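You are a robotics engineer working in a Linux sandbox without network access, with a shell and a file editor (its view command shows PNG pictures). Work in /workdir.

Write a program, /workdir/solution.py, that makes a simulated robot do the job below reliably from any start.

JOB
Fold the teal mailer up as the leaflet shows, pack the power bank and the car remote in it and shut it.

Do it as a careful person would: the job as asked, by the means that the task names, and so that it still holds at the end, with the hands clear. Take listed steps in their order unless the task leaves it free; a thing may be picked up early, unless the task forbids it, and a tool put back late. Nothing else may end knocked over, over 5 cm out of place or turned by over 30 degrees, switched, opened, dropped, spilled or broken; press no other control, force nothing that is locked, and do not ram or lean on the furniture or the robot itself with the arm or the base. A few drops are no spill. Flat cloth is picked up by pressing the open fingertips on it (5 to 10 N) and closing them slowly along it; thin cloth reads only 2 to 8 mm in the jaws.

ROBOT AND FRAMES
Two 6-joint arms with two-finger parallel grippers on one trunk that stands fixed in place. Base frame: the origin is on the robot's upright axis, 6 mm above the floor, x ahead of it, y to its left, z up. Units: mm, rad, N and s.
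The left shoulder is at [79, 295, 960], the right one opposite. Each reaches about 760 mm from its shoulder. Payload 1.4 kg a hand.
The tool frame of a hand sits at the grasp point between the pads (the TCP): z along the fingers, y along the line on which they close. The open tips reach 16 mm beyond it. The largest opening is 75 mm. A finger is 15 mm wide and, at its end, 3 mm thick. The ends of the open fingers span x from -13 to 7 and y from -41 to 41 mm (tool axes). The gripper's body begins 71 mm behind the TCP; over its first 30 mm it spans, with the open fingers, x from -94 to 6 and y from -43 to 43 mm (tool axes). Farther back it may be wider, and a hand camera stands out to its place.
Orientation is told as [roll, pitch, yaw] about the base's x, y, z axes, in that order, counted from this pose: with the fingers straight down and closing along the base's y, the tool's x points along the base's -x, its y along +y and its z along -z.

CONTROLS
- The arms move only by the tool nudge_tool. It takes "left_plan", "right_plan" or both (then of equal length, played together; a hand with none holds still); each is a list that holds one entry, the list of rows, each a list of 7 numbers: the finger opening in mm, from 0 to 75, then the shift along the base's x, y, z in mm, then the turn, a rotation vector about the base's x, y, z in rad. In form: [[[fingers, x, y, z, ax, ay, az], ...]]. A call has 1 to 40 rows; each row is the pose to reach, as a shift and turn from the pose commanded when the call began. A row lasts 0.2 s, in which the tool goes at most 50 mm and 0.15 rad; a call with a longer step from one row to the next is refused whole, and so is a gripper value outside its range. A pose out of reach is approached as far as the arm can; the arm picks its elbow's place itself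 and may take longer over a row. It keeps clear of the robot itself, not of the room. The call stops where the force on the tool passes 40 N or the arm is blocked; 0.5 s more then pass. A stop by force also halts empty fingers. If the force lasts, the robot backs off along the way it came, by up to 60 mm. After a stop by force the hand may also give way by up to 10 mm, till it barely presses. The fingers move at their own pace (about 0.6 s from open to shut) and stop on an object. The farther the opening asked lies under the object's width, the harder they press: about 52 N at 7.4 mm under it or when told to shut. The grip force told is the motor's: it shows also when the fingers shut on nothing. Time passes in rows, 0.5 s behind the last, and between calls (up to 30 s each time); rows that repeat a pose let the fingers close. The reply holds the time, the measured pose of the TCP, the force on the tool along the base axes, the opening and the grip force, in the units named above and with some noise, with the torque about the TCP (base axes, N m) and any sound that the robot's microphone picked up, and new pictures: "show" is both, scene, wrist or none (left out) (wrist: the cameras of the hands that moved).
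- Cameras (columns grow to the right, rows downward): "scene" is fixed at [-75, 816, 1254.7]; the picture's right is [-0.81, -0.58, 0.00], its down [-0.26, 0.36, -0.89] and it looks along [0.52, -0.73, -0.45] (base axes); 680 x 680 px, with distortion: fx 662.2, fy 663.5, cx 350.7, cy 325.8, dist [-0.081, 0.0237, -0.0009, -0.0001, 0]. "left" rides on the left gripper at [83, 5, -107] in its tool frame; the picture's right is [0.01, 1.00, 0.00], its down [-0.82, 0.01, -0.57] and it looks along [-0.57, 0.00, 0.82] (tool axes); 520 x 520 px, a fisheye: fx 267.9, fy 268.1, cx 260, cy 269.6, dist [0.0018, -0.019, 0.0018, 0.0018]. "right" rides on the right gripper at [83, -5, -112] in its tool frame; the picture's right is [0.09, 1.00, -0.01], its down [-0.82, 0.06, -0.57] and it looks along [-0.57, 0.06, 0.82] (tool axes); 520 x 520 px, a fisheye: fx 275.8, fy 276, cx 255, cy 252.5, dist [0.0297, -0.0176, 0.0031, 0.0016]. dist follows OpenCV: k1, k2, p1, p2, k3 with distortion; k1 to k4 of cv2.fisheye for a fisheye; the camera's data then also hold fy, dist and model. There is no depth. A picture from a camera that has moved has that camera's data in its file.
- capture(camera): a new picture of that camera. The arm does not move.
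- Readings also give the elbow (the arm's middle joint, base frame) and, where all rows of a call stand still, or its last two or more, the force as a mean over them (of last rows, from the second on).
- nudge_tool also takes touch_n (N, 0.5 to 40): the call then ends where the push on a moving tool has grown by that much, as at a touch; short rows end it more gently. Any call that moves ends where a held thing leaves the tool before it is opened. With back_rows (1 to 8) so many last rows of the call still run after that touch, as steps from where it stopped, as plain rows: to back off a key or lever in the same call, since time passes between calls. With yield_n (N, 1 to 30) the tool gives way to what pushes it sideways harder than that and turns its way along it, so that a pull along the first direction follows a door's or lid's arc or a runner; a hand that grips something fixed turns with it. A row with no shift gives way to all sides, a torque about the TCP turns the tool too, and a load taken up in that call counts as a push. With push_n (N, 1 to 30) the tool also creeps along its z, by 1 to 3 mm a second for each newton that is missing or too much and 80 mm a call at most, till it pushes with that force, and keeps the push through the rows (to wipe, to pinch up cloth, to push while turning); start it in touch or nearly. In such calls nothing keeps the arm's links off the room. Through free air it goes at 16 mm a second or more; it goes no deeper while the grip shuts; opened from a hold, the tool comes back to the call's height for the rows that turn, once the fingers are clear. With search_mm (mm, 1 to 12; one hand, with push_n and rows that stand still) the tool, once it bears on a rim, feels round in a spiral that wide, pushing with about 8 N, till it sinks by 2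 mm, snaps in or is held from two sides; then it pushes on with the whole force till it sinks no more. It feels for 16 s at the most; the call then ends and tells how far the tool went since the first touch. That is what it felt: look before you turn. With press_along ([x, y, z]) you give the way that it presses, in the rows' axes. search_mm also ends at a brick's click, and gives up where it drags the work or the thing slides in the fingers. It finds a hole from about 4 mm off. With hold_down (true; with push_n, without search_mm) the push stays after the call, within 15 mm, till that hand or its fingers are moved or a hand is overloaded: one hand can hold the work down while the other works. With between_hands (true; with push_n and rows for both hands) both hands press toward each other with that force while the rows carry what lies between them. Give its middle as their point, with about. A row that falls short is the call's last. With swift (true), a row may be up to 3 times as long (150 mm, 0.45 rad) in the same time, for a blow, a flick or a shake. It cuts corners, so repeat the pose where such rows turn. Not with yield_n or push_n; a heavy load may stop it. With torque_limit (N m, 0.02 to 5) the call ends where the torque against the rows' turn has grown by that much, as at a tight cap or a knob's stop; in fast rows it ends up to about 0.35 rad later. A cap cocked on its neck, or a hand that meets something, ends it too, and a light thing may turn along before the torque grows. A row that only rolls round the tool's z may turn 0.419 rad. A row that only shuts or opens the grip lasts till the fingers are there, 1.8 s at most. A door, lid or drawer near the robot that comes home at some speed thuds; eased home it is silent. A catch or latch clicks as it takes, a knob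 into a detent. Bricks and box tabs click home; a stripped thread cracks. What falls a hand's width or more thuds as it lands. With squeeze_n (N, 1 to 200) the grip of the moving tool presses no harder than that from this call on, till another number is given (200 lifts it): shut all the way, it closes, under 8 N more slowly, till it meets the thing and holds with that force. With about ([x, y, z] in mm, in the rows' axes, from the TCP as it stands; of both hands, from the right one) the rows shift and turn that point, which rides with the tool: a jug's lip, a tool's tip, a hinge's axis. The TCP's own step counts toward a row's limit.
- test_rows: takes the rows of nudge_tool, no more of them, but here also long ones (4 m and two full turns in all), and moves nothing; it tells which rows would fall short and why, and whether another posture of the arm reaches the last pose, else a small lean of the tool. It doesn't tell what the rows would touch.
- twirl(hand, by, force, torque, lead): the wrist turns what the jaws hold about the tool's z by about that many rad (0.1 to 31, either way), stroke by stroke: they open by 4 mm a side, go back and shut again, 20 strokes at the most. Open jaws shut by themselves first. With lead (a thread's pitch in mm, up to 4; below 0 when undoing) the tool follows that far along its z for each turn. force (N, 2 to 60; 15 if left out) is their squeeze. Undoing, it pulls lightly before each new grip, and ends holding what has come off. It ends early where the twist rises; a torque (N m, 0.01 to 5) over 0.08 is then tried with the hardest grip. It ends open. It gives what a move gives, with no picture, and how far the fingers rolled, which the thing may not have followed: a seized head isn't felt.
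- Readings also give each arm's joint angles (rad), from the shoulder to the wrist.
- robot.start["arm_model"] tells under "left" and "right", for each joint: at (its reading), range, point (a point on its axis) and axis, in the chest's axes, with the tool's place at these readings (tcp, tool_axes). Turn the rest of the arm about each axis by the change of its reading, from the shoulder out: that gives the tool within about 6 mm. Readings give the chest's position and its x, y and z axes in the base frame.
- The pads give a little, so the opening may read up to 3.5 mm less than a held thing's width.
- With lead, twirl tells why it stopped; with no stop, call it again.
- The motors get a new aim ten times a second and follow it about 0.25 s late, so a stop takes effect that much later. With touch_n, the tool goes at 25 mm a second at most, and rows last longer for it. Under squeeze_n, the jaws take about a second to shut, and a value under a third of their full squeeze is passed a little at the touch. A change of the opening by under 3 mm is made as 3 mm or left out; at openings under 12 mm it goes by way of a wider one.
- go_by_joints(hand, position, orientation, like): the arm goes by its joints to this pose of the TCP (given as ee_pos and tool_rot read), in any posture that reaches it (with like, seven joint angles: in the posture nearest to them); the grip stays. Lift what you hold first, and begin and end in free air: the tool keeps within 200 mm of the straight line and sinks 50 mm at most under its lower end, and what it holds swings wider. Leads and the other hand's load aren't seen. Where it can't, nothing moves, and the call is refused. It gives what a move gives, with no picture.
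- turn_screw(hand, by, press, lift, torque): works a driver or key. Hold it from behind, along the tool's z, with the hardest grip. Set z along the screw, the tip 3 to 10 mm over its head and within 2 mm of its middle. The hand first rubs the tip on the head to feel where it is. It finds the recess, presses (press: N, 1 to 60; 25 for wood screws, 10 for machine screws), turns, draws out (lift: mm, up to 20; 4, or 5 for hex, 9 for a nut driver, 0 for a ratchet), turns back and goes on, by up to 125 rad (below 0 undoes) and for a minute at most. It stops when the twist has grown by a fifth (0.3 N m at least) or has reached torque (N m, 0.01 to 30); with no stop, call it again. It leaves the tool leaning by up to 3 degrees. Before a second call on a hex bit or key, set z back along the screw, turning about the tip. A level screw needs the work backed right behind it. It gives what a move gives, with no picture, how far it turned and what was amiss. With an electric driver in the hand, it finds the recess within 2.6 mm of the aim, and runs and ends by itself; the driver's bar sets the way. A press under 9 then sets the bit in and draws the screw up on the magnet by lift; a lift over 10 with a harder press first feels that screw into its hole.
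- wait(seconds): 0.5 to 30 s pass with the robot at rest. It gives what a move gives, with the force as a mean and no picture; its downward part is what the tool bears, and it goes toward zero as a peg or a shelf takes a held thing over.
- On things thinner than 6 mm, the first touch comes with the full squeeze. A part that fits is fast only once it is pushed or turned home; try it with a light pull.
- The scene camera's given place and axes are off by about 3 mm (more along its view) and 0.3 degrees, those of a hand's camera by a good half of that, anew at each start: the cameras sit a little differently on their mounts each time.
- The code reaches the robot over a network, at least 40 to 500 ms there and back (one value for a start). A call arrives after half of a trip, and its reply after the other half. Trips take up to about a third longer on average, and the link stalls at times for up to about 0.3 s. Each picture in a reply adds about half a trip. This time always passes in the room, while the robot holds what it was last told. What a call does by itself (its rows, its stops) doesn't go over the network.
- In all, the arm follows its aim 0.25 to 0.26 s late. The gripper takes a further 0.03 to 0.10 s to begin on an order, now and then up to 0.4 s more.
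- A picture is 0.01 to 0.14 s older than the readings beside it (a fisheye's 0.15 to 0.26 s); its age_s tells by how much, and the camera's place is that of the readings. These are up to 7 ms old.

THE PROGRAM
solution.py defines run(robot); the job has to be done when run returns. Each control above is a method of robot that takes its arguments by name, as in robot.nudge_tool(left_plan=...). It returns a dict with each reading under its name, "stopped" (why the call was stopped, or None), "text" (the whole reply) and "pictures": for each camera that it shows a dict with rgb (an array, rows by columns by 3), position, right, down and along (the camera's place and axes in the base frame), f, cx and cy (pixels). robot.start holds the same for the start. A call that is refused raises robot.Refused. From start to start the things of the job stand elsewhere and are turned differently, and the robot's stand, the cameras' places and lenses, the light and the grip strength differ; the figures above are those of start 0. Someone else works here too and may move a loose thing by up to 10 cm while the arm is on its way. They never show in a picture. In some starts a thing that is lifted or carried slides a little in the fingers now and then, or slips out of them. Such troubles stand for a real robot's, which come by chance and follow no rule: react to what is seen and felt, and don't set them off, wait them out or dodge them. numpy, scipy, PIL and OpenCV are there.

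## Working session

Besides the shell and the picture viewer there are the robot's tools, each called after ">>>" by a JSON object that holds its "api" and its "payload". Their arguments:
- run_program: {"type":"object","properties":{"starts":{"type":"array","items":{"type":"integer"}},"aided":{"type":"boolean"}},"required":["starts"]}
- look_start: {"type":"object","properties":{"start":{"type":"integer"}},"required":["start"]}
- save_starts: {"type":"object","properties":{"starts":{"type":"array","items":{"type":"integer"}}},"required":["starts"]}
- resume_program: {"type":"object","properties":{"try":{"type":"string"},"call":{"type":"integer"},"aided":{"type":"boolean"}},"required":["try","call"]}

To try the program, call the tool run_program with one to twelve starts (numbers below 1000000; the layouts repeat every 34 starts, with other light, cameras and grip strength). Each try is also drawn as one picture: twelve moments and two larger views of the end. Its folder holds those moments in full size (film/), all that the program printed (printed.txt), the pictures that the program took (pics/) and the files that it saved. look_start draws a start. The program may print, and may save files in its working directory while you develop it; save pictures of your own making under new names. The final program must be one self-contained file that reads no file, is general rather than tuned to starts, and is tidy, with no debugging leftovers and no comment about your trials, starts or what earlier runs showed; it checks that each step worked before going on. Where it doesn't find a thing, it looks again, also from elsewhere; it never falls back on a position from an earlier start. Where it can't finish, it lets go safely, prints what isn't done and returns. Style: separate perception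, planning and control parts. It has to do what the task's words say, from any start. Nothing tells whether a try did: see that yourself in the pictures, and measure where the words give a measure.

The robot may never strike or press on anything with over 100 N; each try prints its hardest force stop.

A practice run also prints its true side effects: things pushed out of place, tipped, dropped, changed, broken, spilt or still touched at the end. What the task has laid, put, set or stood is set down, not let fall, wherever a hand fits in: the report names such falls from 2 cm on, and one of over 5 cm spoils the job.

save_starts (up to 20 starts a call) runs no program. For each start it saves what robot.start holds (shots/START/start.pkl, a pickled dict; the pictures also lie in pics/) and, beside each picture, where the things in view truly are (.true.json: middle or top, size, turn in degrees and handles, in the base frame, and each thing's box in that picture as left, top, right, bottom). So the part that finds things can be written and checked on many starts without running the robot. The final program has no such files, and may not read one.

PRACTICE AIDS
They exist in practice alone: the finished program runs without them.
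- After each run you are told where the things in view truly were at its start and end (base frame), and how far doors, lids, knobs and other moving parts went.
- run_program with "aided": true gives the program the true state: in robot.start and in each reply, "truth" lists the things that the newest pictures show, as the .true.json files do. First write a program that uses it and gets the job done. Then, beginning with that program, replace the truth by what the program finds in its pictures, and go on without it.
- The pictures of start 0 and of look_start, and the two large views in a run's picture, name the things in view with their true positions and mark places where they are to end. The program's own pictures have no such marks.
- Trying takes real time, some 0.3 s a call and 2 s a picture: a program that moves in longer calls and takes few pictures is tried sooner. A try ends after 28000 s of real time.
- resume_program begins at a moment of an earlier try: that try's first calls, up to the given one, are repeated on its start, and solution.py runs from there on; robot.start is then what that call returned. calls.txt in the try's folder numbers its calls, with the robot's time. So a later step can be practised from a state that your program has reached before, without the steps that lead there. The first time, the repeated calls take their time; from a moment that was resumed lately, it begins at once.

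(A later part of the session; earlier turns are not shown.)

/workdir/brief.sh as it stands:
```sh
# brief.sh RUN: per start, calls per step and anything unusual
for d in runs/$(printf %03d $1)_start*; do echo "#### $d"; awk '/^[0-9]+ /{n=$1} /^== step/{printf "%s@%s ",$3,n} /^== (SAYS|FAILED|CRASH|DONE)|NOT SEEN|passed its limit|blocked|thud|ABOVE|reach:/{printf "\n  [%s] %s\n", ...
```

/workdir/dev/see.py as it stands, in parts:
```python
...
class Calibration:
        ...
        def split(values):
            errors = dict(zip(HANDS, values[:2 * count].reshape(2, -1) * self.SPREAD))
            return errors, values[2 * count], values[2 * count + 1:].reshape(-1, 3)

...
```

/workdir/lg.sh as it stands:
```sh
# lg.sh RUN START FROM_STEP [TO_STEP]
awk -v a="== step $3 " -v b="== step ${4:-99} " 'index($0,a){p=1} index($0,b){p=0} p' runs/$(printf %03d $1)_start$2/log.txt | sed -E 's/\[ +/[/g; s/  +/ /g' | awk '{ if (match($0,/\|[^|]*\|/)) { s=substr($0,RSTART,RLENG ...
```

>>> {"api": "run_program", "payload": {"starts": [43,78,113,149,184,220,241,289], "aided": true}}

```text
start 43: the program ran to its end; ended at 743 s after 392 calls; force stops 0; side effects: none; picture: runs/086_start43/film.png
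truly, at the start (base frame, mm): teal mailer middle [463.0, 13.0, 751.0], turned -24.0 degrees; power bank middle [389.0, 336.0, 758.0], turned 144.0 degrees; teal mailer inside top [464.0, 17.0, 753.0], turned -24.0 degrees; car remote middle [431.0, -344.0, 757.0], turned 91.0 degrees; teal mailer left inner wall middle [297.0, 88.0, 751.0], turned to 0.0 degrees (shut 90.0, open 0.0); teal mailer left wall top middle [326.0, 75.0, 751.0], turned to 0.0 degrees (shut 90.0, open 0.0); teal mailer left front ear middle [331.0, -15.0, 751.0], turned to -0.0 degrees (shut 90.0, open 0.0); teal mailer left back ear middle [397.0, 131.0, 751.0], turned to 0.0 degrees (shut 90.0, open 0.0); teal mailer left outer wall middle [356.0, 62.0, 751.0], turned to -0.0 degrees (shut 90.0, open 0.0); teal mailer front wall middle [429.0, -61.0, 751.0], turned to 0.0 degrees (shut 90.0, open 0.0); teal mailer left lid wing middle [440.0, 201.0, 751.0], turned to 0.0 degrees (shut 90.0, open 0.0); teal mailer back wall middle [496.0, 88.0, 751.0], turned to -0.0 degrees (shut 90.0, open 0.0); teal mailer right front ear middle [528.0, -104.0, 751.0], turned to -0.0 degrees (shut 90.0, open 0.0); teal mailer lid middle [529.0, 161.0, 751.0], turned to -0.0 degrees (shut 90.0, open 0.0); teal mailer right outer wall middle [570.0, -35.0, 751.0], turned to -0.0 degrees (shut 90.0, open 0.0); teal mailer tuck flap middle [560.0, 230.0, 751.0], turned to -0.0 degrees (shut 90.0, open 0.0)
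truly, at the end (base frame, mm): teal mailer middle [428.0, 7.0, 751.0], turned -87.0 degrees; teal mailer left wall top middle [424.0, 92.0, 810.0], turned to 80.2 degrees (shut 90.0, open 0.0); teal mailer left outer wall middle [424.0, 95.0, 781.0], turned to 89.6 degrees (shut 90.0, open 0.0); teal mailer left inner wall middle [425.0, 88.0, 782.0], turned to 99.0 degrees (shut 90.0, open 0.0); teal mailer right wall top middle [432.0, -78.0, 810.0], turned to 80.2 degrees (shut 90.0, open 0.0); teal mailer right outer wall middle [433.0, -82.0, 781.0], turned to 89.6 degrees (shut 90.0, open 0.0); teal mailer right inner wall middle [432.0, -75.0, 782.0], turned to 99.0 degrees (shut 90.0, open 0.0); teal mailer lid middle [429.0, 7.0, 807.0], turned to 91.3 degrees (shut 90.0, open 0.0); teal mailer front wall middle [376.0, 4.0, 780.0], turned to 89.1 degrees (shut 90.0, open 0.0)
truly, parts that move: teal mailer left inner wall turns from 90 (shut) to 0 (open) degrees: 0 at the start, 0 to 108.9 on the way, 99 at the end; teal mailer left wall top turns from 90 (shut) to 0 (open) degrees: 0 at the start, 0 to 98.2 on the way, 80.2 at the end; teal mailer left front ear turns from 90 (shut) to 0 (open) degrees: -0 at the start, -54.9 to 158.3 on the way, 89.5 at the end; teal mailer left back ear turns from 90 (shut) to 0 (open) degrees: 0 at the start, -48 to 165.8 on the way, 89.5 at the end; teal mailer left outer wall turns from 90 (shut) to 0 (open) degrees: -0 at the start, -0 to 90.5 on the way, 89.6 at the end; teal mailer front wall turns from 90 (shut) to 0 (open) degrees: 0 at the start, 0 to 155.1 on the way, 89.1 at the end; teal mailer left lid wing turns from 90 (shut) to 0 (open) degrees: 0 at the start, -10.5 to 159.8 on the way, 93.7 at the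 end; teal mailer back wall turns from 90 (shut) to 0 (open) degrees: -0 at the start, -0 to 153.3 on the way, 91.3 at the end

start 78: the program ran to its end; ended at 784 s after 412 calls; force stops 0; side effects: none; picture: runs/086_start78/film.png
truly, at the start (base frame, mm): teal mailer middle [449.0, 126.0, 743.0], turned -61.0 degrees; power bank middle [436.0, 426.0, 750.0], turned -3.0 degrees; teal mailer inside top [452.0, 128.0, 744.0], turned -61.0 degrees; car remote middle [549.0, -157.0, 749.0], turned 153.0 degrees; teal mailer left inner wall middle [360.0, 284.0, 743.0], turned to 0.0 degrees (shut 90.0, open 0.0); teal mailer left wall top middle [375.0, 257.0, 743.0], turned to 0.0 degrees (shut 90.0, open 0.0); teal mailer left front ear middle [326.0, 181.0, 743.0], turned to -0.0 degrees (shut 90.0, open 0.0); teal mailer left outer wall middle [391.0, 229.0, 743.0], turned to -0.0 degrees (shut 90.0, open 0.0); teal mailer left back ear middle [466.0, 259.0, 743.0], turned to 0.0 degrees (shut 90.0, open 0.0); teal mailer front wall middle [378.0, 86.0, 743.0], turned to 0.0 degrees (shut 90.0, open 0.0); teal mailer back wall middle [520.0, 166.0, 743.0], turned to -0.0 degrees (shut 90.0, open 0.0); teal mailer left lid wing middle [542.0, 291.0, 743.0], turned to 0.0 degrees (shut 90.0, open 0.0); teal mailer lid middle [590.0, 205.0, 743.0], turned to -0.0 degrees (shut 90.0, open 0.0); teal mailer right front ear middle [432.0, -7.0, 743.0], turned to -0.0 degrees (shut 90.0, open 0.0); teal mailer right outer wall middle [506.0, 24.0, 743.0], turned to -0.0 degrees (shut 90.0, open 0.0); teal mailer right back ear middle [571.0, 71.0, 743.0], turned to 0.0 degrees (shut 90.0, open 0.0)
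truly, at the end (base frame, mm): teal mailer middle [452.0, 7.0, 743.0], turned -91.0 degrees; teal mailer left wall top middle [454.0, 92.0, 801.0], turned to 83.2 degrees (shut 90.0, open 0.0); teal mailer left outer wall middle [454.0, 95.0, 772.0], turned to 89.6 degrees (shut 90.0, open 0.0); teal mailer right wall top middle [450.0, -78.0, 801.0], turned to 80.7 degrees (shut 90.0, open 0.0); teal mailer left inner wall middle [454.0, 88.0, 773.0], turned to 96.0 degrees (shut 90.0, open 0.0); teal mailer right outer wall middle [450.0, -82.0, 772.0], turned to 89.6 degrees (shut 90.0, open 0.0); teal mailer right inner wall middle [450.0, -74.0, 773.0], turned to 98.5 degrees (shut 90.0, open 0.0); teal mailer front wall middle [399.0, 8.0, 771.0], turned to 89.1 degrees (shut 90.0, open 0.0); teal mailer lid middle [452.0, 7.0, 798.0], turned to 91.3 degrees (shut 90.0, open 0.0)
truly, parts that move: teal mailer left inner wall turns from 90 (shut) to 0 (open) degrees: 0 at the start, 0 to 100.4 on the way, 96 at the end; teal mailer left wall top turns from 90 (shut) to 0 (open) degrees: 0 at the start, 0 to 99 on the way, 83.2 at the end; teal mailer left front ear turns from 90 (shut) to 0 (open) degrees: -0 at the start, -67.9 to 161.1 on the way, 89.5 at the end; teal mailer left outer wall turns from 90 (shut) to 0 (open) degrees: -0 at the start, -0 to 90.5 on the way, 89.6 at the end; teal mailer left back ear turns from 90 (shut) to 0 (open) degrees: 0 at the start, -41 to 159.8 on the way, 89.5 at the end; teal mailer front wall turns from 90 (shut) to 0 (open) degrees: 0 at the start, 0 to 159.4 on the way, 89.1 at the end; teal mailer back wall turns from 90 (shut) to 0 (open) degrees: -0 at the start, -0 to 151.4 on the way, 91.3 at the end; teal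 mailer left lid wing turns from 90 (shut) to 0 (open) degrees: 0 at the start, -10.1 to 156.5 on the way, 91.6 at the end

start 113: the program ran to its end; ended at 718 s after 374 calls; force stops 0; side effects: none; picture: runs/086_start113/film.png
truly, at the start (base frame, mm): teal mailer middle [402.0, 40.0, 742.0], turned 158.0 degrees; power bank middle [374.0, -301.0, 748.0], turned -148.0 degrees; teal mailer inside top [400.0, 37.0, 743.0], turned 158.0 degrees; car remote middle [404.0, 513.0, 749.0], turned 1.0 degrees; teal mailer right lid wing middle [251.0, -74.0, 742.0], turned to 0.0 degrees (shut 90.0, open 0.0); teal mailer right back ear middle [272.0, 6.0, 742.0], turned to 0.0 degrees (shut 90.0, open 0.0); teal mailer lid middle [342.0, -110.0, 742.0], turned to -0.0 degrees (shut 90.0, open 0.0); teal mailer back wall middle [372.0, -36.0, 742.0], turned to -0.0 degrees (shut 90.0, open 0.0); teal mailer tuck flap middle [314.0, -180.0, 742.0], turned to -0.0 degrees (shut 90.0, open 0.0); teal mailer right front ear middle [331.0, 155.0, 742.0], turned to -0.0 degrees (shut 90.0, open 0.0); teal mailer right outer wall middle [293.0, 84.0, 742.0], turned to -0.0 degrees (shut 90.0, open 0.0); teal mailer right wall top middle [263.0, 96.0, 742.0], turned to 0.0 degrees (shut 90.0, open 0.0); teal mailer right inner wall middle [233.0, 108.0, 742.0], turned to 0.0 degrees (shut 90.0, open 0.0); teal mailer left lid wing middle [433.0, -146.0, 742.0], turned to 0.0 degrees (shut 90.0, open 0.0); teal mailer front wall middle [432.0, 116.0, 742.0], turned to 0.0 degrees (shut 90.0, open 0.0); teal mailer left back ear middle [473.0, -74.0, 742.0], turned to 0.0 degrees (shut 90.0, open 0.0)
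truly, at the end (base frame, mm): teal mailer middle [413.0, -2.0, 742.0], turned -96.0 degrees; teal mailer right wall top middle [403.0, -87.0, 801.0], turned to 80.5 degrees (shut 90.0, open 0.0); teal mailer left wall top middle [422.0, 83.0, 801.0], turned to 80.3 degrees (shut 90.0, open 0.0); teal mailer right outer wall middle [403.0, -90.0, 771.0], turned to 89.6 degrees (shut 90.0, open 0.0); teal mailer right inner wall middle [404.0, -83.0, 773.0], turned to 98.7 degrees (shut 90.0, open 0.0); teal mailer left outer wall middle [422.0, 86.0, 771.0], turned to 89.6 degrees (shut 90.0, open 0.0); teal mailer right lid wing middle [405.0, -79.0, 777.0], turned to 90.4 degrees (shut 90.0, open 0.0); teal mailer left inner wall middle [422.0, 79.0, 773.0], turned to 98.9 degrees (shut 90.0, open 0.0); teal mailer front wall middle [360.0, 4.0, 771.0], turned to 89.1 degrees (shut 90.0, open 0.0); teal mailer lid middle [413.0, -2.0, 798.0], turned to 91.3 degrees (shut 90.0, open 0.0)
truly, parts that move: teal mailer right lid wing turns from 90 (shut) to 0 (open) degrees: 0 at the start, -15 to 172 on the way, 90.4 at the end; teal mailer right back ear turns from 90 (shut) to 0 (open) degrees: 0 at the start, -48.8 to 159.3 on the way, 89.5 at the end; teal mailer lid turns from 90 (shut) to 0 (open) degrees: -0 at the start, -16 to 91.3 on the way, 91.3 at the end; teal mailer back wall turns from 90 (shut) to 0 (open) degrees: -0 at the start, -0 to 153.6 on the way, 91.3 at the end; teal mailer tuck flap turns from 90 (shut) to 0 (open) degrees: -0 at the start, -0 to 132.9 on the way, 88.3 at the end; teal mailer right front ear turns from 90 (shut) to 0 (open) degrees: -0 at the start, -64.4 to 158.7 on the way, 89.5 at the end; teal mailer right outer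 wall turns from 90 (shut) to 0 (open) degrees: -0 at the start, -0 to 90.5 on the way, 89.6 at the end; teal mailer right wall top turns from 90 (shut) to 0 (open) degrees: 0 at the start, 0 to 98.7 on the way, 80.5 at the end

start 149: the program ran to its end; ended at 679 s after 339 calls; force stops 0; side effects: post box front is still touched; picture: runs/086_start149/film.png
truly, at the start (base frame, mm): teal mailer middle [456.0, -25.0, 737.0], turned -51.0 degrees; power bank middle [532.0, -329.0, 744.0], turned 23.0 degrees; teal mailer inside top [459.0, -22.0, 739.0], turned -51.0 degrees; car remote middle [450.0, 233.0, 744.0], turned -4.0 degrees; teal mailer left inner wall middle [343.0, 117.0, 737.0], turned to 0.0 degrees (shut 90.0, open 0.0); teal mailer left lid wing middle [522.0, 153.0, 737.0], turned to 0.0 degrees (shut 90.0, open 0.0)
truly, at the end (base frame, mm): teal mailer middle [445.0, 27.0, 737.0], turned -87.0 degrees; power bank middle [532.0, -329.0, 744.0], turned 23.0 degrees; teal mailer inside top [449.0, 28.0, 739.0], turned -87.0 degrees; car remote middle [474.0, 335.0, 744.0], turned 5.0 degrees; teal mailer front wall middle [393.0, 24.0, 766.0], turned to 89.9 degrees (shut 90.0, open 0.0); teal mailer left inner wall middle [440.0, 109.0, 768.0], turned to 98.4 degrees (shut 90.0, open 0.0); teal mailer left wall top middle [440.0, 113.0, 796.0], turned to 80.8 degrees (shut 90.0, open 0.0); teal mailer left outer wall middle [440.0, 116.0, 767.0], turned to 89.6 degrees (shut 90.0, open 0.0); teal mailer back wall middle [498.0, 31.0, 767.0], turned to 88.5 degrees (shut 90.0, open 0.0); teal mailer right lid wing middle [507.0, -67.0, 847.0], turned to -1.2 degrees (shut 90.0, open 0.0); teal mailer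 left lid wing middle [494.0, 129.0, 847.0], turned to 1.3 degrees (shut 90.0, open 0.0); teal mailer lid middle [500.0, 31.0, 846.0], turned to 0.2 degrees (shut 90.0, open 0.0); teal mailer right front ear middle [421.0, -63.0, 765.0], turned to 80.3 degrees (shut 90.0, open 0.0); teal mailer tuck flap middle [496.0, 31.0, 922.0], turned to 12.4 degrees (shut 90.0, open 0.0); teal mailer right back ear middle [481.0, -60.0, 766.0], turned to 78.6 degrees (shut 90.0, open 0.0); teal mailer right outer wall middle [452.0, -90.0, 740.0], turned to 4.8 degrees (shut 90.0, open 0.0)
truly, parts that move: teal mailer left inner wall turns from 90 (shut) to 0 (open) degrees: 0 at the start, 0 to 102.9 on the way, 98.4 at the end; teal mailer left lid wing turns from 90 (shut) to 0 (open) degrees: 0 at the start, -8.7 to 3 on the way, 1.3 at the end; teal mailer right front ear turns from 90 (shut) to 0 (open) degrees: -0 at the start, -64.4 to 163 on the way, 80.3 at the end; teal mailer left wall top turns from 90 (shut) to 0 (open) degrees: 0 at the start, 0 to 98.2 on the way, 80.8 at the end; teal mailer left back ear turns from 90 (shut) to 0 (open) degrees: 0 at the start, -40.4 to 162.1 on the way, 89.4 at the end; teal mailer front wall turns from 90 (shut) to 0 (open) degrees: 0 at the start, 0 to 158.2 on the way, 89.9 at the end; teal mailer left outer wall turns from 90 (shut) to 0 (open) degrees: -0 at the start, -0 to 90.5 on the way, 89.6 at the end; teal mailer right inner wall turns from 90 (shut) to 0 (open) degrees: 0 at the start, -1.1 to 5.8 on the way, -0.4 at the end

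start 184: the program ran to its end; ended at 724 s after 393 calls; force stops 0; side effects: none; picture: runs/086_start184/film.png
truly, at the start (base frame, mm): teal mailer middle [444.0, 14.0, 745.0], turned -102.0 degrees; power bank middle [296.0, -270.0, 751.0], turned -100.0 degrees; teal mailer inside top [448.0, 13.0, 746.0], turned -102.0 degrees; car remote middle [466.0, 353.0, 752.0], turned 82.0 degrees; teal mailer right front ear middle [344.0, -76.0, 745.0], turned to -0.0 degrees (shut 90.0, open 0.0); teal mailer right wall top middle [414.0, -133.0, 745.0], turned to 0.0 degrees (shut 90.0, open 0.0); teal mailer right inner wall middle [408.0, -164.0, 745.0], turned to 0.0 degrees (shut 90.0, open 0.0); teal mailer right outer wall middle [421.0, -101.0, 745.0], turned to -0.0 degrees (shut 90.0, open 0.0); teal mailer left front ear middle [388.0, 136.0, 745.0], turned to -0.0 degrees (shut 90.0, open 0.0); teal mailer front wall middle [365.0, 30.0, 745.0], turned to 0.0 degrees (shut 90.0, open 0.0); teal mailer right back ear middle [501.0, -108.0, 745.0], turned to 0.0 degrees (shut 90.0, open 0.0); teal mailer left outer wall middle [468.0, 129.0, 745.0], turned to -0.0 degrees (shut 90.0, open 0.0); teal mailer left wall top middle [475.0, 161.0, 745.0], turned to 0.0 degrees (shut 90.0, open 0.0); teal mailer left inner wall middle [481.0, 192.0, 745.0], turned to 0.0 degrees (shut 90.0, open 0.0); teal mailer back wall middle [524.0, -3.0, 745.0], turned to -0.0 degrees (shut 90.0, open 0.0); teal mailer left back ear middle [545.0, 103.0, 745.0], turned to 0.0 degrees (shut 90.0, open 0.0)
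truly, at the end (base frame, mm): teal mailer middle [409.0, 8.0, 745.0], turned -95.0 degrees; teal mailer right wall top middle [402.0, -77.0, 803.0], turned to 80.6 degrees (shut 90.0, open 0.0); teal mailer left wall top middle [417.0, 92.0, 803.0], turned to 80.3 degrees (shut 90.0, open 0.0); teal mailer right outer wall middle [402.0, -81.0, 774.0], turned to 89.6 degrees (shut 90.0, open 0.0); teal mailer left outer wall middle [417.0, 96.0, 774.0], turned to 89.6 degrees (shut 90.0, open 0.0); teal mailer right inner wall middle [402.0, -74.0, 775.0], turned to 98.6 degrees (shut 90.0, open 0.0); teal mailer left inner wall middle [417.0, 89.0, 775.0], turned to 98.9 degrees (shut 90.0, open 0.0); teal mailer front wall middle [357.0, 12.0, 773.0], turned to 89.1 degrees (shut 90.0, open 0.0); teal mailer lid middle [410.0, 8.0, 800.0], turned to 91.3 degrees (shut 90.0, open 0.0)
truly, parts that move: teal mailer right front ear turns from 90 (shut) to 0 (open) degrees: -0 at the start, -61.6 to 163.2 on the way, 89.5 at the end; teal mailer right wall top turns from 90 (shut) to 0 (open) degrees: 0 at the start, 0 to 98.2 on the way, 80.6 at the end; teal mailer right inner wall turns from 90 (shut) to 0 (open) degrees: 0 at the start, 0 to 111.4 on the way, 98.6 at the end; teal mailer right outer wall turns from 90 (shut) to 0 (open) degrees: -0 at the start, -0 to 90.5 on the way, 89.6 at the end; teal mailer left front ear turns from 90 (shut) to 0 (open) degrees: -0 at the start, -61.6 to 160.5 on the way, 89.5 at the end; teal mailer front wall turns from 90 (shut) to 0 (open) degrees: 0 at the start, 0 to 157.1 on the way, 89.1 at the end; teal mailer right back ear turns from 90 (shut) to 0 (open) degrees: 0 at the start, -48.6 to 161.9 on the way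, 89.5 at the end; teal mailer left outer wall turns from 90 (shut) to 0 (open) degrees: -0 at the start, -0 to 90.5 on the way, 89.6 at the end

start 220: the program ran to its end; ended at 821 s after 427 calls; force stops 0; side effects: none; picture: runs/086_start220/film.png
truly, at the start (base frame, mm): teal mailer middle [490.0, 34.0, 748.0], turned 46.0 degrees; power bank middle [471.0, -195.0, 754.0], turned 57.0 degrees; teal mailer inside top [487.0, 37.0, 749.0], turned 46.0 degrees; car remote middle [646.0, 318.0, 755.0], turned -163.0 degrees; teal mailer tuck flap middle [319.0, 199.0, 748.0], turned to -0.0 degrees (shut 90.0, open 0.0); teal mailer right lid wing middle [442.0, 217.0, 748.0], turned to 0.0 degrees (shut 90.0, open 0.0); teal mailer left inner wall middle [364.0, -97.0, 748.0], turned to 0.0 degrees (shut 90.0, open 0.0)
truly, at the end (base frame, mm): teal mailer middle [445.0, 5.0, 748.0], turned -97.0 degrees; power bank middle [448.0, -15.0, 757.0], turned 85.0 degrees; car remote middle [445.0, 61.0, 758.0], turned 174.0 degrees; teal mailer right lid wing middle [440.0, -71.0, 832.0], turned to 91.5 degrees (shut 90.0, open 0.0); teal mailer tuck flap middle [410.0, 10.0, 875.0], turned to 71.1 degrees (shut 90.0, open 0.0); teal mailer left lid wing middle [459.0, 81.0, 832.0], turned to 91.1 degrees (shut 90.0, open 0.0); teal mailer right wall top middle [434.0, -79.0, 806.0], turned to 83.5 degrees (shut 90.0, open 0.0); teal mailer left wall top middle [455.0, 90.0, 806.0], turned to 80.9 degrees (shut 90.0, open 0.0); teal mailer right outer wall middle [434.0, -82.0, 777.0], turned to 89.5 degrees (shut 90.0, open 0.0); teal mailer right inner wall middle [435.0, -75.0, 778.0], turned to 95.7 degrees (shut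 90.0, open 0.0); teal mailer left outer wall middle [456.0, 93.0, 777.0], turned to 89.6 degrees (shut 90.0, open 0.0); teal mailer left inner wall middle [455.0, 86.0, 778.0], turned to 98.3 degrees (shut 90.0, open 0.0); teal mailer lid middle [466.0, 3.0, 845.0], turned to 40.0 degrees (shut 90.0, open 0.0); teal mailer front wall middle [393.0, 12.0, 776.0], turned to 90.6 degrees (shut 90.0, open 0.0); teal mailer back wall middle [497.0, -1.0, 777.0], turned to 89.2 degrees (shut 90.0, open 0.0)
truly, parts that move: teal mailer tuck flap turns from 90 (shut) to 0 (open) degrees: -0 at the start, -0 to 137.4 on the way, 71.1 at the end; teal mailer right lid wing turns from 90 (shut) to 0 (open) degrees: 0 at the start, -12.9 to 172 on the way, 91.5 at the end; teal mailer left inner wall turns from 90 (shut) to 0 (open) degrees: 0 at the start, 0 to 108.6 on the way, 98.3 at the end; teal mailer lid turns from 90 (shut) to 0 (open) degrees: -0 at the start, -16 to 85.2 on the way, 40 at the end; teal mailer right back ear turns from 90 (shut) to 0 (open) degrees: 0 at the start, -49.3 to 157.5 on the way, 89.5 at the end; teal mailer left lid wing turns from 90 (shut) to 0 (open) degrees: 0 at the start, -12.9 to 155.9 on the way, 91.1 at the end; teal mailer left wall top turns from 90 (shut) to 0 (open) degrees: 0 at the start, 0 to 99.1 on the way, 80.9 at the end; teal mailer back wall turns from 90 (shut) to 0 (open) degrees: -0 at the start, -0 to 153.6 on the way, 89.2 at the end

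start 241: the program ran to its end; ended at 744 s after 394 calls; force stops 0; side effects: none; picture: runs/086_start241/film.png
truly, at the start (base frame, mm): teal mailer middle [375.0, -70.0, 751.0], turned -84.0 degrees; power bank middle [441.0, -447.0, 757.0], turned -145.0 degrees; teal mailer inside top [379.0, -69.0, 752.0], turned -84.0 degrees; car remote middle [339.0, 217.0, 757.0], turned -136.0 degrees; teal mailer left front ear middle [284.0, 29.0, 751.0], turned to -0.0 degrees (shut 90.0, open 0.0); teal mailer left wall top middle [358.0, 79.0, 751.0], turned to 0.0 degrees (shut 90.0, open 0.0); teal mailer left outer wall middle [362.0, 47.0, 751.0], turned to -0.0 degrees (shut 90.0, open 0.0); teal mailer left inner wall middle [355.0, 111.0, 751.0], turned to 0.0 degrees (shut 90.0, open 0.0); teal mailer front wall middle [294.0, -79.0, 751.0], turned to 0.0 degrees (shut 90.0, open 0.0); teal mailer right front ear middle [307.0, -186.0, 751.0], turned to -0.0 degrees (shut 90.0, open 0.0); teal mailer left back ear middle [443.0, 46.0, 751.0], turned to 0.0 degrees (shut 90.0, open 0.0); teal mailer right outer wall middle [388.0, -187.0, 751.0], turned to -0.0 degrees (shut 90.0, open 0.0); teal mailer right wall top middle [392.0, -219.0, 751.0], turned to 0.0 degrees (shut 90.0, open 0.0); teal mailer right inner wall middle [395.0, -250.0, 751.0], turned to 0.0 degrees (shut 90.0, open 0.0); teal mailer back wall middle [456.0, -61.0, 751.0], turned to -0.0 degrees (shut 90.0, open 0.0); teal mailer right back ear middle [467.0, -168.0, 751.0], turned to 0.0 degrees (shut 90.0, open 0.0)
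truly, at the end (base frame, mm): teal mailer middle [412.0, 7.0, 751.0], turned -94.0 degrees; teal mailer left wall top middle [419.0, 92.0, 809.0], turned to 80.6 degrees (shut 90.0, open 0.0); teal mailer right wall top middle [405.0, -78.0, 809.0], turned to 80.7 degrees (shut 90.0, open 0.0); teal mailer left outer wall middle [419.0, 95.0, 780.0], turned to 89.6 degrees (shut 90.0, open 0.0); teal mailer left inner wall middle [418.0, 88.0, 781.0], turned to 98.6 degrees (shut 90.0, open 0.0); teal mailer right outer wall middle [405.0, -81.0, 780.0], turned to 89.6 degrees (shut 90.0, open 0.0); teal mailer right inner wall middle [406.0, -74.0, 781.0], turned to 98.5 degrees (shut 90.0, open 0.0); teal mailer front wall middle [359.0, 11.0, 779.0], turned to 89.1 degrees (shut 90.0, open 0.0); teal mailer lid middle [412.0, 7.0, 806.0], turned to 91.3 degrees (shut 90.0, open 0.0)
truly, parts that move: teal mailer left front ear turns from 90 (shut) to 0 (open) degrees: -0 at the start, -55.2 to 160.6 on the way, 89.5 at the end; teal mailer left wall top turns from 90 (shut) to 0 (open) degrees: 0 at the start, 0 to 98.7 on the way, 80.6 at the end; teal mailer left outer wall turns from 90 (shut) to 0 (open) degrees: -0 at the start, -0 to 90.6 on the way, 89.6 at the end; teal mailer left inner wall turns from 90 (shut) to 0 (open) degrees: 0 at the start, 0 to 111 on the way, 98.6 at the end; teal mailer front wall turns from 90 (shut) to 0 (open) degrees: 0 at the start, 0 to 154.2 on the way, 89.1 at the end; teal mailer right front ear turns from 90 (shut) to 0 (open) degrees: -0 at the start, -55.2 to 162.3 on the way, 89.5 at the end; teal mailer left back ear turns from 90 (shut) to 0 (open) degrees: 0 at the start, -45.7 to 161.2 on the way, 89.5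 at the end; teal mailer right outer wall turns from 90 (shut) to 0 (open) degrees: -0 at the start, -0 to 90.6 on the way, 89.6 at the end

start 289: the program ran to its end; ended at 858 s after 410 calls; force stops 0; side effects: none; picture: runs/086_start289/film.png
truly, at the start (base frame, mm): teal mailer middle [460.0, 21.0, 743.0], turned -62.0 degrees; power bank middle [403.0, -304.0, 751.0], turned -73.0 degrees; teal mailer inside top [463.0, 23.0, 745.0], turned -62.0 degrees; car remote middle [359.0, 314.0, 750.0], turned 103.0 degrees; teal mailer left inner wall middle [374.0, 181.0, 743.0], turned to 0.0 degrees (shut 90.0, open 0.0); teal mailer left wall top middle [389.0, 153.0, 743.0], turned to 0.0 degrees (shut 90.0, open 0.0); teal mailer left outer wall middle [404.0, 124.0, 743.0], turned to -0.0 degrees (shut 90.0, open 0.0); teal mailer left front ear middle [338.0, 78.0, 743.0], turned to -0.0 degrees (shut 90.0, open 0.0); teal mailer left back ear middle [480.0, 154.0, 743.0], turned to 0.0 degrees (shut 90.0, open 0.0); teal mailer front wall middle [388.0, -17.0, 743.0], turned to 0.0 degrees (shut 90.0, open 0.0); teal mailer left lid wing middle [557.0, 183.0, 743.0], turned to 0.0 degrees (shut 90.0, open 0.0); teal mailer right front ear middle [440.0, -112.0, 743.0], turned to -0.0 degrees (shut 90.0, open 0.0); teal mailer back wall middle [532.0, 59.0, 743.0], turned to -0.0 degrees (shut 90.0, open 0.0); teal mailer lid middle [602.0, 97.0, 743.0], turned to -0.0 degrees (shut 90.0, open 0.0); teal mailer right outer wall middle [515.0, -83.0, 743.0], turned to -0.0 degrees (shut 90.0, open 0.0); teal mailer right wall top middle [530.0, -112.0, 743.0], turned to 0.0 degrees (shut 90.0, open 0.0)
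truly, at the end (base frame, mm): teal mailer middle [414.0, 8.0, 743.0], turned -94.0 degrees; teal mailer left wall top middle [420.0, 93.0, 802.0], turned to 79.7 degrees (shut 90.0, open 0.0); teal mailer left outer wall middle [420.0, 96.0, 773.0], turned to 89.6 degrees (shut 90.0, open 0.0); teal mailer right wall top middle [407.0, -77.0, 802.0], turned to 80.5 degrees (shut 90.0, open 0.0); teal mailer left inner wall middle [420.0, 89.0, 774.0], turned to 99.5 degrees (shut 90.0, open 0.0); teal mailer right outer wall middle [407.0, -80.0, 773.0], turned to 89.6 degrees (shut 90.0, open 0.0); teal mailer right inner wall middle [407.0, -73.0, 774.0], turned to 98.7 degrees (shut 90.0, open 0.0); teal mailer front wall middle [361.0, 12.0, 772.0], turned to 89.1 degrees (shut 90.0, open 0.0); teal mailer lid middle [414.0, 8.0, 799.0], turned to 91.3 degrees (shut 90.0, open 0.0)
truly, parts that move: teal mailer left inner wall turns from 90 (shut) to 0 (open) degrees: 0 at the start, 0 to 109 on the way, 99.5 at the end; teal mailer left wall top turns from 90 (shut) to 0 (open) degrees: 0 at the start, 0 to 98.5 on the way, 79.7 at the end; teal mailer left outer wall turns from 90 (shut) to 0 (open) degrees: -0 at the start, -0 to 90.5 on the way, 89.6 at the end; teal mailer left front ear turns from 90 (shut) to 0 (open) degrees: -0 at the start, -69.8 to 159.1 on the way, 89.5 at the end; teal mailer left back ear turns from 90 (shut) to 0 (open) degrees: 0 at the start, -46.4 to 165.4 on the way, 89.5 at the end; teal mailer front wall turns from 90 (shut) to 0 (open) degrees: 0 at the start, 0 to 159.9 on the way, 89.1 at the end; teal mailer left lid wing turns from 90 (shut) to 0 (open) degrees: 0 at the start, -14.5 to 157 on the way, 92.1 at the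 end; teal mailer right front ear turns from 90 (shut) to 0 (open) degrees: -0 at the start, -69.8 to 162.6 on the way, 89.5 at the end
```

```bash
cd /workdir; bash brief.sh 86 | grep -v "ABOVE 0.00"
```

```text
#### runs/086_start113
0@ 1@68 2@90 3@97 4@134 5@145 6@165 7@219 8@259 9@302 10@349 11@355 
  [374] == DONE
#### runs/086_start149
0@ 1@84 2@106 3@119 4@156 5@167 6@187 7@241 
  [268] == SAYS Trying again, as the right side wall could not be raised
  [303] == SAYS Trying again, as the right side wall could not be raised
  [338] == FAILED Trouble the right side wall could not be raised
#### runs/086_start184
0@ 1@82 2@104 3@117 4@154 5@165 6@185 7@239 8@278 9@321 10@368 11@374 
  [393] == DONE
#### runs/086_start220
0@ 1@82 2@104 3@117 4@154 5@165 6@185 7@239 8@278 9@321 10@368 11@374 
  [385]    ABOVE 0.88
  [385]    ABOVE 0.84
  [385] == SAYS Trying again, as the lid does not stay shut
  [405]    ABOVE 0.72
  [405]    ABOVE 0.74
  [405] == SAYS Trying again, as the lid does not stay shut
  [425]    ABOVE 0.69
  [425]    ABOVE 0.76
  [425] == FAILED Trouble the lid does not stay shut
#### runs/086_start241
0@ 1@76 2@98 3@117 4@154 5@165 6@185 7@240 8@279 9@322 10@369 11@375 
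  [394] == DONE
#### runs/086_start289
0@ 1@84 2@121 3@134 4@171 5@182 6@202 7@256 8@295 9@338 10@385 11@391 
  [410] == DONE
#### runs/086_start43
0@ 1@82 2@91 3@98 4@153 5@164 6@184 7@238 8@277 9@320 10@367 11@373 
  [392] == DONE
#### runs/086_start78
0@ 1@80 
  [91]    ITEM car remote NOT SEEN ([607.0, -106.0, 749.0], 150.0, [70.0, 35.0, 15.0], 0)
2@108 3@127 4@173 5@184 6@204 7@258 8@297 9@340 10@387 11@393 
  [412] == DONE
```

```bash
cd /workdir && bash lg.sh 86 149 7 | head -40 | cut -c1-170; echo ...; bash lg.sh 86 149 6 7 | grep raise_side | cut -c1-170; echo; bash lg.sh 86 220 8 | grep -E "COVERED|put_in" | cut -c1-220;  bash lg.sh 86 220 10 | head -42 | cut -c1-170
```

```text
== step 7 fold the second side wall
244 holding+3 r e[1 -1 -1] F[-1 -3 0] o30/0 |438 -3 y-89|
245 hold_front+3 l e[2 -1 0] F[0 1 1] o40/0 
246 hold_front+4 l e[0 -1 -1] F[-1 -3 2] o40/0 
247 hold_front+5 l e[0 -1 -1] F[0 -1 0] o2/51 |439 -3 y-89 t1|
248 holding+5 l e[-1 -1 -2] F[-1 0 6] o2/52 |439 -3 y-89|
249 raise_side+6 l e[-2 -1 -3] F[1 1 -2] o2/51 r e[1 1 0] F[0 -4 2] o0/39 |437 -1 y-89 t5|
250 raise_side+7 r e[1 0 -2] F[0 -2 0] o0/39 
251 raise_side+8 l e[-5 -3 -2] F[-7 -4 11] o2/51 r e[4 0 -3] F[4 1 -1] o0/39 |437 2 y-89|ri=6 rt=6 ro=10
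252 raise_side+9 r e[-5 -2 2] F[0 -2 1] o0/39 |438 2 y-89|ri=-1 rt=33 ro=5
253 raise_side+10 r e[0 1 -2] F[1 1 -1] o0/39 
254 raise_side+11 r e[4 -1 -3] F[0 0 0] o0/39 
 SEEN 0s [452.3 5.4] -87.9 back=88(88) ro=4(5) rt=1(33)
256 raise_side+6 l e[-2 -2 -2] F[1 2 -1] o2/50 r e[1 0 -1] F[-2 -4 2] o0/39 |440 5 y-88 t5|
257 raise_side+7 r e[-1 -1 -1] F[3 2 -2] o0/39 |439 5 y-88 t5|
258 raise_side+8 l e[-3 -2 -2] F[-3 -2 8] o2/51 r e[-1 -1 -2] F[0 2 -1] o0/39 |440 5 y-88|
259 raise_side+9 r e[-4 -3 2] F[0 -1 1] o0/39 rfe=80 rt=34
260 raise_side+10 r e[-2 0 -1] F[0 1 0] o0/39 |440 4 y-88|
261 raise_side+11 r e[3 0 -3] F[-1 -1 -1] o0/39 
 SEEN 0s [453.7 8.5] -87.6 back=88(88) ro=4(5) rt=1(34)
263 raise_side+6 l e[-2 -2 -3] F[1 0 -1] o2/51 r e[0 -2 -1] F[0 0 1] o0/39 |440 8 y-88 t6|rt=32
264 raise_side+7 r e[1 0 -1] F[2 2 -2] o0/39 
265 raise_side+8 l e[-3 -2 -2] F[-3 -1 6] o2/51 r e[2 -1 -1] F[-1 -2 2] o0/39 |441 9 y-88|
266 raise_side+9 r e[-5 -3 3] F[0 0 2] o0/39 rt=35
267 raise_side+10 r e[1 0 0] F[1 3 -1] o0/39 
268 raise_side+11 r e[0 -1 -2] F[0 1 -1] o0/39 
 SEEN 0s [455.2 13.6] -87.2 back=88(88) ro=4(5) rt=1(35)
== SAYS Trying again, as the right side wall could not be raised
270 retreat+9 l e[0 0 0] F[0 0 -1] o23/0 
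271 retreat+9 l e[0 0 -2] F[1 0 -1] o23/0 
272 retreat+9 l e[1 0 -3] F[2 -3 -1] o23/0 rt=33
273 retreat+9 r e[1 -1 0] F[1 -1 0] o0/39 
274 retreat+9 r e[2 -1 -3] F[-1 0 -1] o0/40 
275 retreat+9 r e[1 -2 0] F[-1 -2 0] o0/39 
276 persist+5 l e[0 1 -2] F[-1 -1 0] o23/0 r e[3 -2 2] F[0 0 1] o0/40 
 SEEN 0s [453.1 10.9] -87.3 rt=1(33)
279 holding+3 r e[2 0 -1] F[-1 -2 0] o0/39 
280 hold_front+3 l e[1 -1 1] F[0 0 1] o41/0 
281 hold_front+4 l e[-1 -2 1] F[0 -2 0] o41/0 
282 hold_front+5 l e[-2 -1 1] F[-1 -1 -1] o3/51 
...
205 raise_side+6 r e[2 0 -1] F[0 1 -1] o3/51 l e[1 -1 -1] F[1 -3 1] o0/38 |438 -3 y-90 t5|ro=4
206 raise_side+7 l e[-1 1 -1] F[-1 0 -1] o0/37 |438 -4 y-90 t5|
207 raise_side+8 r e[3 -1 1] F[5 -3 10] o3/51 l e[-2 0 -1] F[0 -3 1] o0/38 |438 -5 y-90|li=6 lt=7 lo=12 ro=1
208 raise_side+9 l e[-1 1 2] F[-4 -1 1] o0/37 li=5 lt=9 lbe=90 lo=90 lfe=90
209 raise_side+10 l e[-1 2 -2] F[0 1 -1] o0/38 |438 -4 y-90|li=1 lt=1 lfe=85
210 raise_side+11 l e[0 -2 0] F[1 0 -1] o0/38 

289 put_in+4 l e[0 -2 0] F[-3 -2 0] o32/53 
290 put_in+5 l e[0 -1 1] F[0 -2 4] o32/53 
291 put_in+7 l e[-1 -1 -1] F[1 -1 0] o38/0 
292 put_in+8 l e[-3 -2 -1] F[1 3 0] o38/0 
 COVERED 2632 ('power bank', array([341., 4., 6.]), 84, 0, [98.0, 58.0, 16.0]) ('car remote', array([-50., -0., 10.]), -90, 0, [67.0, 33.0, 17.0])
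309 put_in+4 r e[0 -1 0] F[2 -4 -2] o57/53 
310 put_in+5 r e[2 1 2] F[1 -1 0] o57/53 |456 8 y-92|
311 put_in+7 r e[1 2 2] F[0 1 1] o63/0 |454 7 y-93|
312 put_in+8 r e[0 2 -1] F[0 0 -1] o63/0 
 COVERED 7992 ('power bank', array([16., 13., 9.]), 4, 0, [98.0, 58.0, 16.0]) ('car remote', array([-50., 1., 10.]), -88, 0, [67.0, 33.0, 17.0])
== step 10 set its wings square
371 spread_wings+7 r e[-1 0 2] F[1 -1 -1] o0/40 |459 8 y-95|
372 spread_wings+8 r e[0 -1 -1] F[-1 1 -1] o0/41 rw=92
373 spread_wings+9 r e[1 0 0] F[-2 1 -1] o0/41 
374 examine_box+1 r e[1 0 1] F[1 -2 0] o0/41 l e[-1 0 -2] F[0 1 0] o0/41 
 SEEN 0s [469.4 -0.2] -96.0 rw=92(92)
== step 11 shut the lid
377 shut+5 r e[0 2 1] F[0 3 0] o0/41 
378 shut+7 l e[0 0 -1] F[-2 -4 -1] o50/0 
379 shut+9 l e[-11 3 -14] F[1 4 1] o32/0 |439 11 y-91|lid=8 back=91
380 shut+10 l e[-2 2 3] F[-1 -1 7] o31/0 |398 7 y-81|lid=76
381 shut+11 l e[-5 -8 -4] F[-2 -4 1] o70/0 |327 16 y-91 t3|lid=44
382 shut+14 l e[-6 -13 -4] F[-2 4 20] o70/0 |327 16 y-91|lid=85
383 shut+15 l e[0 -3 -1] F[-1 -1 0] o70/0 tuck=55 lid=50
384 shut+16 l e[-1 -1 0] F[1 3 1] o70/0 
385 check_shut+1 r e[0 -1 -1] F[0 0 0] o0/41 l e[-3 0 -1] F[-1 -1 -1] o70/0 
 SEEN 2s [335.8 8.2] -92.0 lid=50(50) tuck=55(55) rw=98(92)
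 ABOVE 0.88
 ABOVE 0.84
== SAYS Trying again, as the lid does not stay shut
388 retreat+9 l e[-2 -1 -1] F[1 -1 0] o75/0 
389 retreat+9 l e[0 -1 -1] F[2 -3 0] o75/0 front=91
390 retreat+9 l e[0 -1 0] F[1 -1 1] o75/0 
391 retreat+9 r e[1 -1 -1] F[0 0 0] o0/41 
392 retreat+9 r e[-1 0 -1] F[-1 0 -1] o0/41 
393 retreat+9 r e[-4 1 1] F[0 -1 0] o0/41 
394 persist+5 l e[2 -3 0] F[0 1 0] o75/0 r e[-1 -1 0] F[0 0 0] o0/41 
 SEEN 0s [336.3 9.8] -91.7
397 shut+5 r e[2 -2 -1] F[0 1 1] o0/41 
398 shut+7 l e[0 -1 -3] F[0 -1 2] o50/0 |328 16 y-91|tuck=65
399 shut+9 l e[-9 -4 -8] F[0 0 1] o32/0 |349 16 y-98|tuck=78 lid=66
400 shut+10 l e[-5 -5 -10] F[0 0 2] o32/1 |350 16 y-98|tuck=73 lid=78
401 shut+11 l e[-4 -4 -3] F[-1 -1 0] o70/0 |352 16 y-98|tuck=71
402 shut+14 l e[-20 -26 -12] F[1 1 0] o70/0 lid=72
403 shut+15 l e[-2 -5 -2] F[2 0 -1] o70/0 |371 10 y-92|tuck=82 lid=43
404 shut+16 l e[1 -1 -1] F[0 0 0] o70/0 |385 10 y-94|tuck=71 lid=40
405 check_shut+1 r e[0 5 -1] F[1 0 1] o0/41 l e[0 1 -2] F[0 0 1] o70/0 
 SEEN 2s [394. 6.6] -94.2 lid=36(40) tuck=74(71) rw=86(92)
 ABOVE 0.72
 ABOVE 0.74
== SAYS Trying again, as the lid does not stay shut
408 retreat+9 l e[1 -1 -2] F[0 -1 1] o75/0 
```

```bash
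cd /workdir && for d in runs/08[56]_start*; do echo "${d#runs/} $(awk '/^== step 11/{p=1} p&&/shut\+(7|9|10|11|14) /{sub(/^[0-9]+ shut/,""); sub(/ l e/,""); sub(/o[0-9]+\/[0-9]+/,""); printf "%s; ",$0; n++; if(n==5) exit}' $d/log.txt | sed -E 's/\[ +/[/g; s/  +/ /g')"; done; bash lg.sh 86 149 5 7 | grep -E "rfe=|rbe=" | cut -c1-150; for d in runs/08[56]_start*; do python3 - $d <<'E'
import sys,pickle,glob
n=int(glob.glob(sys.argv[1]+'/state_7_*')[0].split('_')[-2])
import re
A={}
for l in open(sys.argv[1]+'/log.txt'):
    m=re.match(r'(\d+) ',l)
    if m:
        if int(m[1])>n: break
        A.update(re.findall(r'(\w+)=(-?\d+)',l))
s='r' if int(A.get('ro',0))<45 else 'l'
print(sys.argv[1][9:],s,A[s+'fe'],A[s+'be'],end='; ')
E
done
```

```text
085_start1 +7[-1 0 0] F[0 2 2] |430 -4 y-97|; +9[-6 -1 -7] F[0 1 3] |430 -4 y-97|lid=3 tuck=133; +10[-4 -2 -6] F[-1 2 4] |426 -4 y-97|lid=69 tuck=130; +11[-1 3 1] F[-1 -2 1] |422 -5 y-96|lid=67 tuck=104; +14[-3 -3 -6] F[0 0 9] |420 -5 y-96|lid=91 tuck=88; 
085_start12 +7[0 0 -1] F[1 4 1] |470 7 y-96|; +9[-5 -2 -7] F[1 2 4] |470 7 y-96|lid=6 tuck=134; +10[-3 -2 -5] F[0 0 4] |464 7 y-96|lid=67; +11[-1 2 0] F[-2 -2 1] |460 7 y-95|tuck=104; +14[-3 -3 -5] F[-2 0 12] |459 7 y-95|lid=91 tuck=88; 
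085_start2 +7[-1 -1 1] F[1 3 1] |446 -13 y-90|; +9[-6 -3 -7] F[2 2 3] |446 -13 y-90|lid=6 tuck=132; +10[-3 -2 -5] F[0 1 3] |442 -14 y-90|back=91 lid=68; +11[-1 2 0] F[-2 -2 2] |439 -14 y-90|tuck=104; +14[-3 -3 -5] F[1 0 12] |437 -14 y-90|lid=91 tuck=88; 
085_start3 
085_start4 +7[-1 -1 1] F[0 0 1] |427 5 y-97|; +9[-6 -2 -7] F[0 1 3] |427 5 y-97|tuck=131 lid=5; +10[-4 -3 -6] F[0 1 3] |423 4 y-97|tuck=129 lid=69; +11[-2 2 0] F[-1 0 3] |419 4 y-96|tuck=104; +14[-4 -3 -5] F[-1 1 15] |417 5 y-96|tuck=88 lid=91; 
085_start6 +7[0 0 0] F[-1 -2 1] |497 6 y-96|; +9[-5 1 -8] F[0 0 3] |496 6 y-96|lid=4 tuck=131; +10[-4 -4 -8] F[-1 1 2] |493 7 y-95|back=91 lid=70 tuck=126; +11[-1 1 -2] F[-2 -2 2] |493 7 y-95|tuck=103; +14[-4 -5 -7] F[0 -1 13] |492 7 y-95|lid=91 tuck=88; 
086_start113 +7[-1 2 2] F[-1 1 1] |421 -3 y-97|; +9[-6 0 -5] F[0 -5 2] |421 -3 y-97|lid=3 tuck=131; +10[-4 -1 -6] F[-1 1 4] |417 -2 y-97|lid=68 back=91; +11[-2 3 1] F[-2 -2 1] |414 -2 y-96|tuck=104; +14[-5 -2 -5] F[0 2 13] |413 -2 y-96|lid=91 tuck=88; 
086_start149 
086_start184 +7[0 -1 0] F[1 3 1] |422 7 y-96|; +9[-7 -2 -8] F[1 4 3] |420 8 y-95|back=91 lid=3 tuck=133; +10[-3 -3 -7] F[0 1 3] |415 7 y-95|lid=69 tuck=131; +11[-2 2 0] F[-2 -1 2] |412 7 y-95|lid=67 tuck=104; +14[-4 -4 -6] F[-1 -1 14] |409 8 y-95|lid=91 tuck=88; 
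086_start220 +7[0 0 -1] F[-2 -4 -1] |459 8 y-95|; +9[-11 3 -14] F[1 4 1] |439 11 y-91|lid=8 back=91; +10[-2 2 3] F[-1 -1 7] |398 7 y-81|lid=76; +11[-5 -8 -4] F[-2 -4 1] |327 16 y-91 t3|lid=44; +14[-6 -13 -4] F[-2 4 20] |327 16 y-91|lid=85; 
086_start241 +7[0 -1 0] F[1 4 1] |423 6 y-95|; +9[-5 -1 -8] F[1 4 4] |423 6 y-95|lid=6 tuck=136; +10[-4 -2 -5] F[-1 2 4] |417 7 y-95|back=91 lid=68 tuck=134; +11[-2 2 -1] F[-2 -2 2] |414 6 y-94|tuck=104; +14[-4 -4 -6] F[0 0 12] |412 7 y-94|lid=91 tuck=88; 
086_start289 +7[-1 0 0] F[-1 -1 0] |423 7 y-95|; +9[-5 -2 -8] F[0 2 4] |423 7 y-95|lid=4 tuck=133; +10[-4 -2 -6] F[0 -1 5] |419 8 y-95|lid=68 tuck=130; +11[-2 2 0] F[-2 -2 3] |416 7 y-95|tuck=104; +14[-5 -4 -5] F[1 0 12] |414 8 y-94|lid=91 tuck=88; 
086_start43 +7[0 0 0] F[1 3 2] |440 8 y-88|lid=-1; +9[-6 -1 -8] F[1 1 2] |439 8 y-88|lid=1 tuck=136; +10[-4 -1 -4] F[0 0 4] |436 7 y-88|back=91 lid=68; +11[-1 3 0] F[-1 0 3] |430 6 y-87|tuck=104; +14[-5 -2 -4] F[2 1 16] |428 7 y-87|lid=91 tuck=88; 
086_start78 +7[0 0 -1] F[-2 -6 -1] |461 7 y-92|; +9[-5 -3 -8] F[1 2 3] |461 7 y-92|lid=6 tuck=132; +10[-3 -4 -8] F[0 1 3] |455 7 y-91|lid=69; +11[-1 1 -1] F[-1 0 1] |454 7 y-91|tuck=104; +14[-4 -4 -6] F[0 0 13] |452 7 y-91|lid=91 tuck=88; 
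176 fold_ears+8 r e[-1 2 2] F[2 -2 1] o0/39 back=74 rbe=154
177 fold_ears+9 r e[-1 0 -3] F[0 1 -1] o0/40 rbe=82
 SEEN 0s [450.4 1.2] -89.1 back=73(74) rbe=81(82)
181 fold_ears+8 r e[-1 -2 0] F[1 0 1] o0/39 |439 -2 y-90|rfe=163
182 fold_ears+9 r e[-1 0 -4] F[0 0 0] o0/39 |440 -2 y-90|rfe=87 back=72 rbe=79
 SEEN 0s [452.1 3.3] -88.6 back=71(72) rfe=83(87)
239 let_go+1 r e[1 1 -2] F[-1 -1 0] o30/0 |438 -3 y-89|rfe=78
start1 l 86 82; start12 r 87 85; start2 l 87 88; start3 r 86 85; start4 r 86 78; start6 r 87 77; start113 l 81 89; start149 r 78 79; start184 l 85 88; start220 r 86 78; start241 r 86 77; start289 r 88 88; start43 r 84 75; start78 r 85 87; 
```

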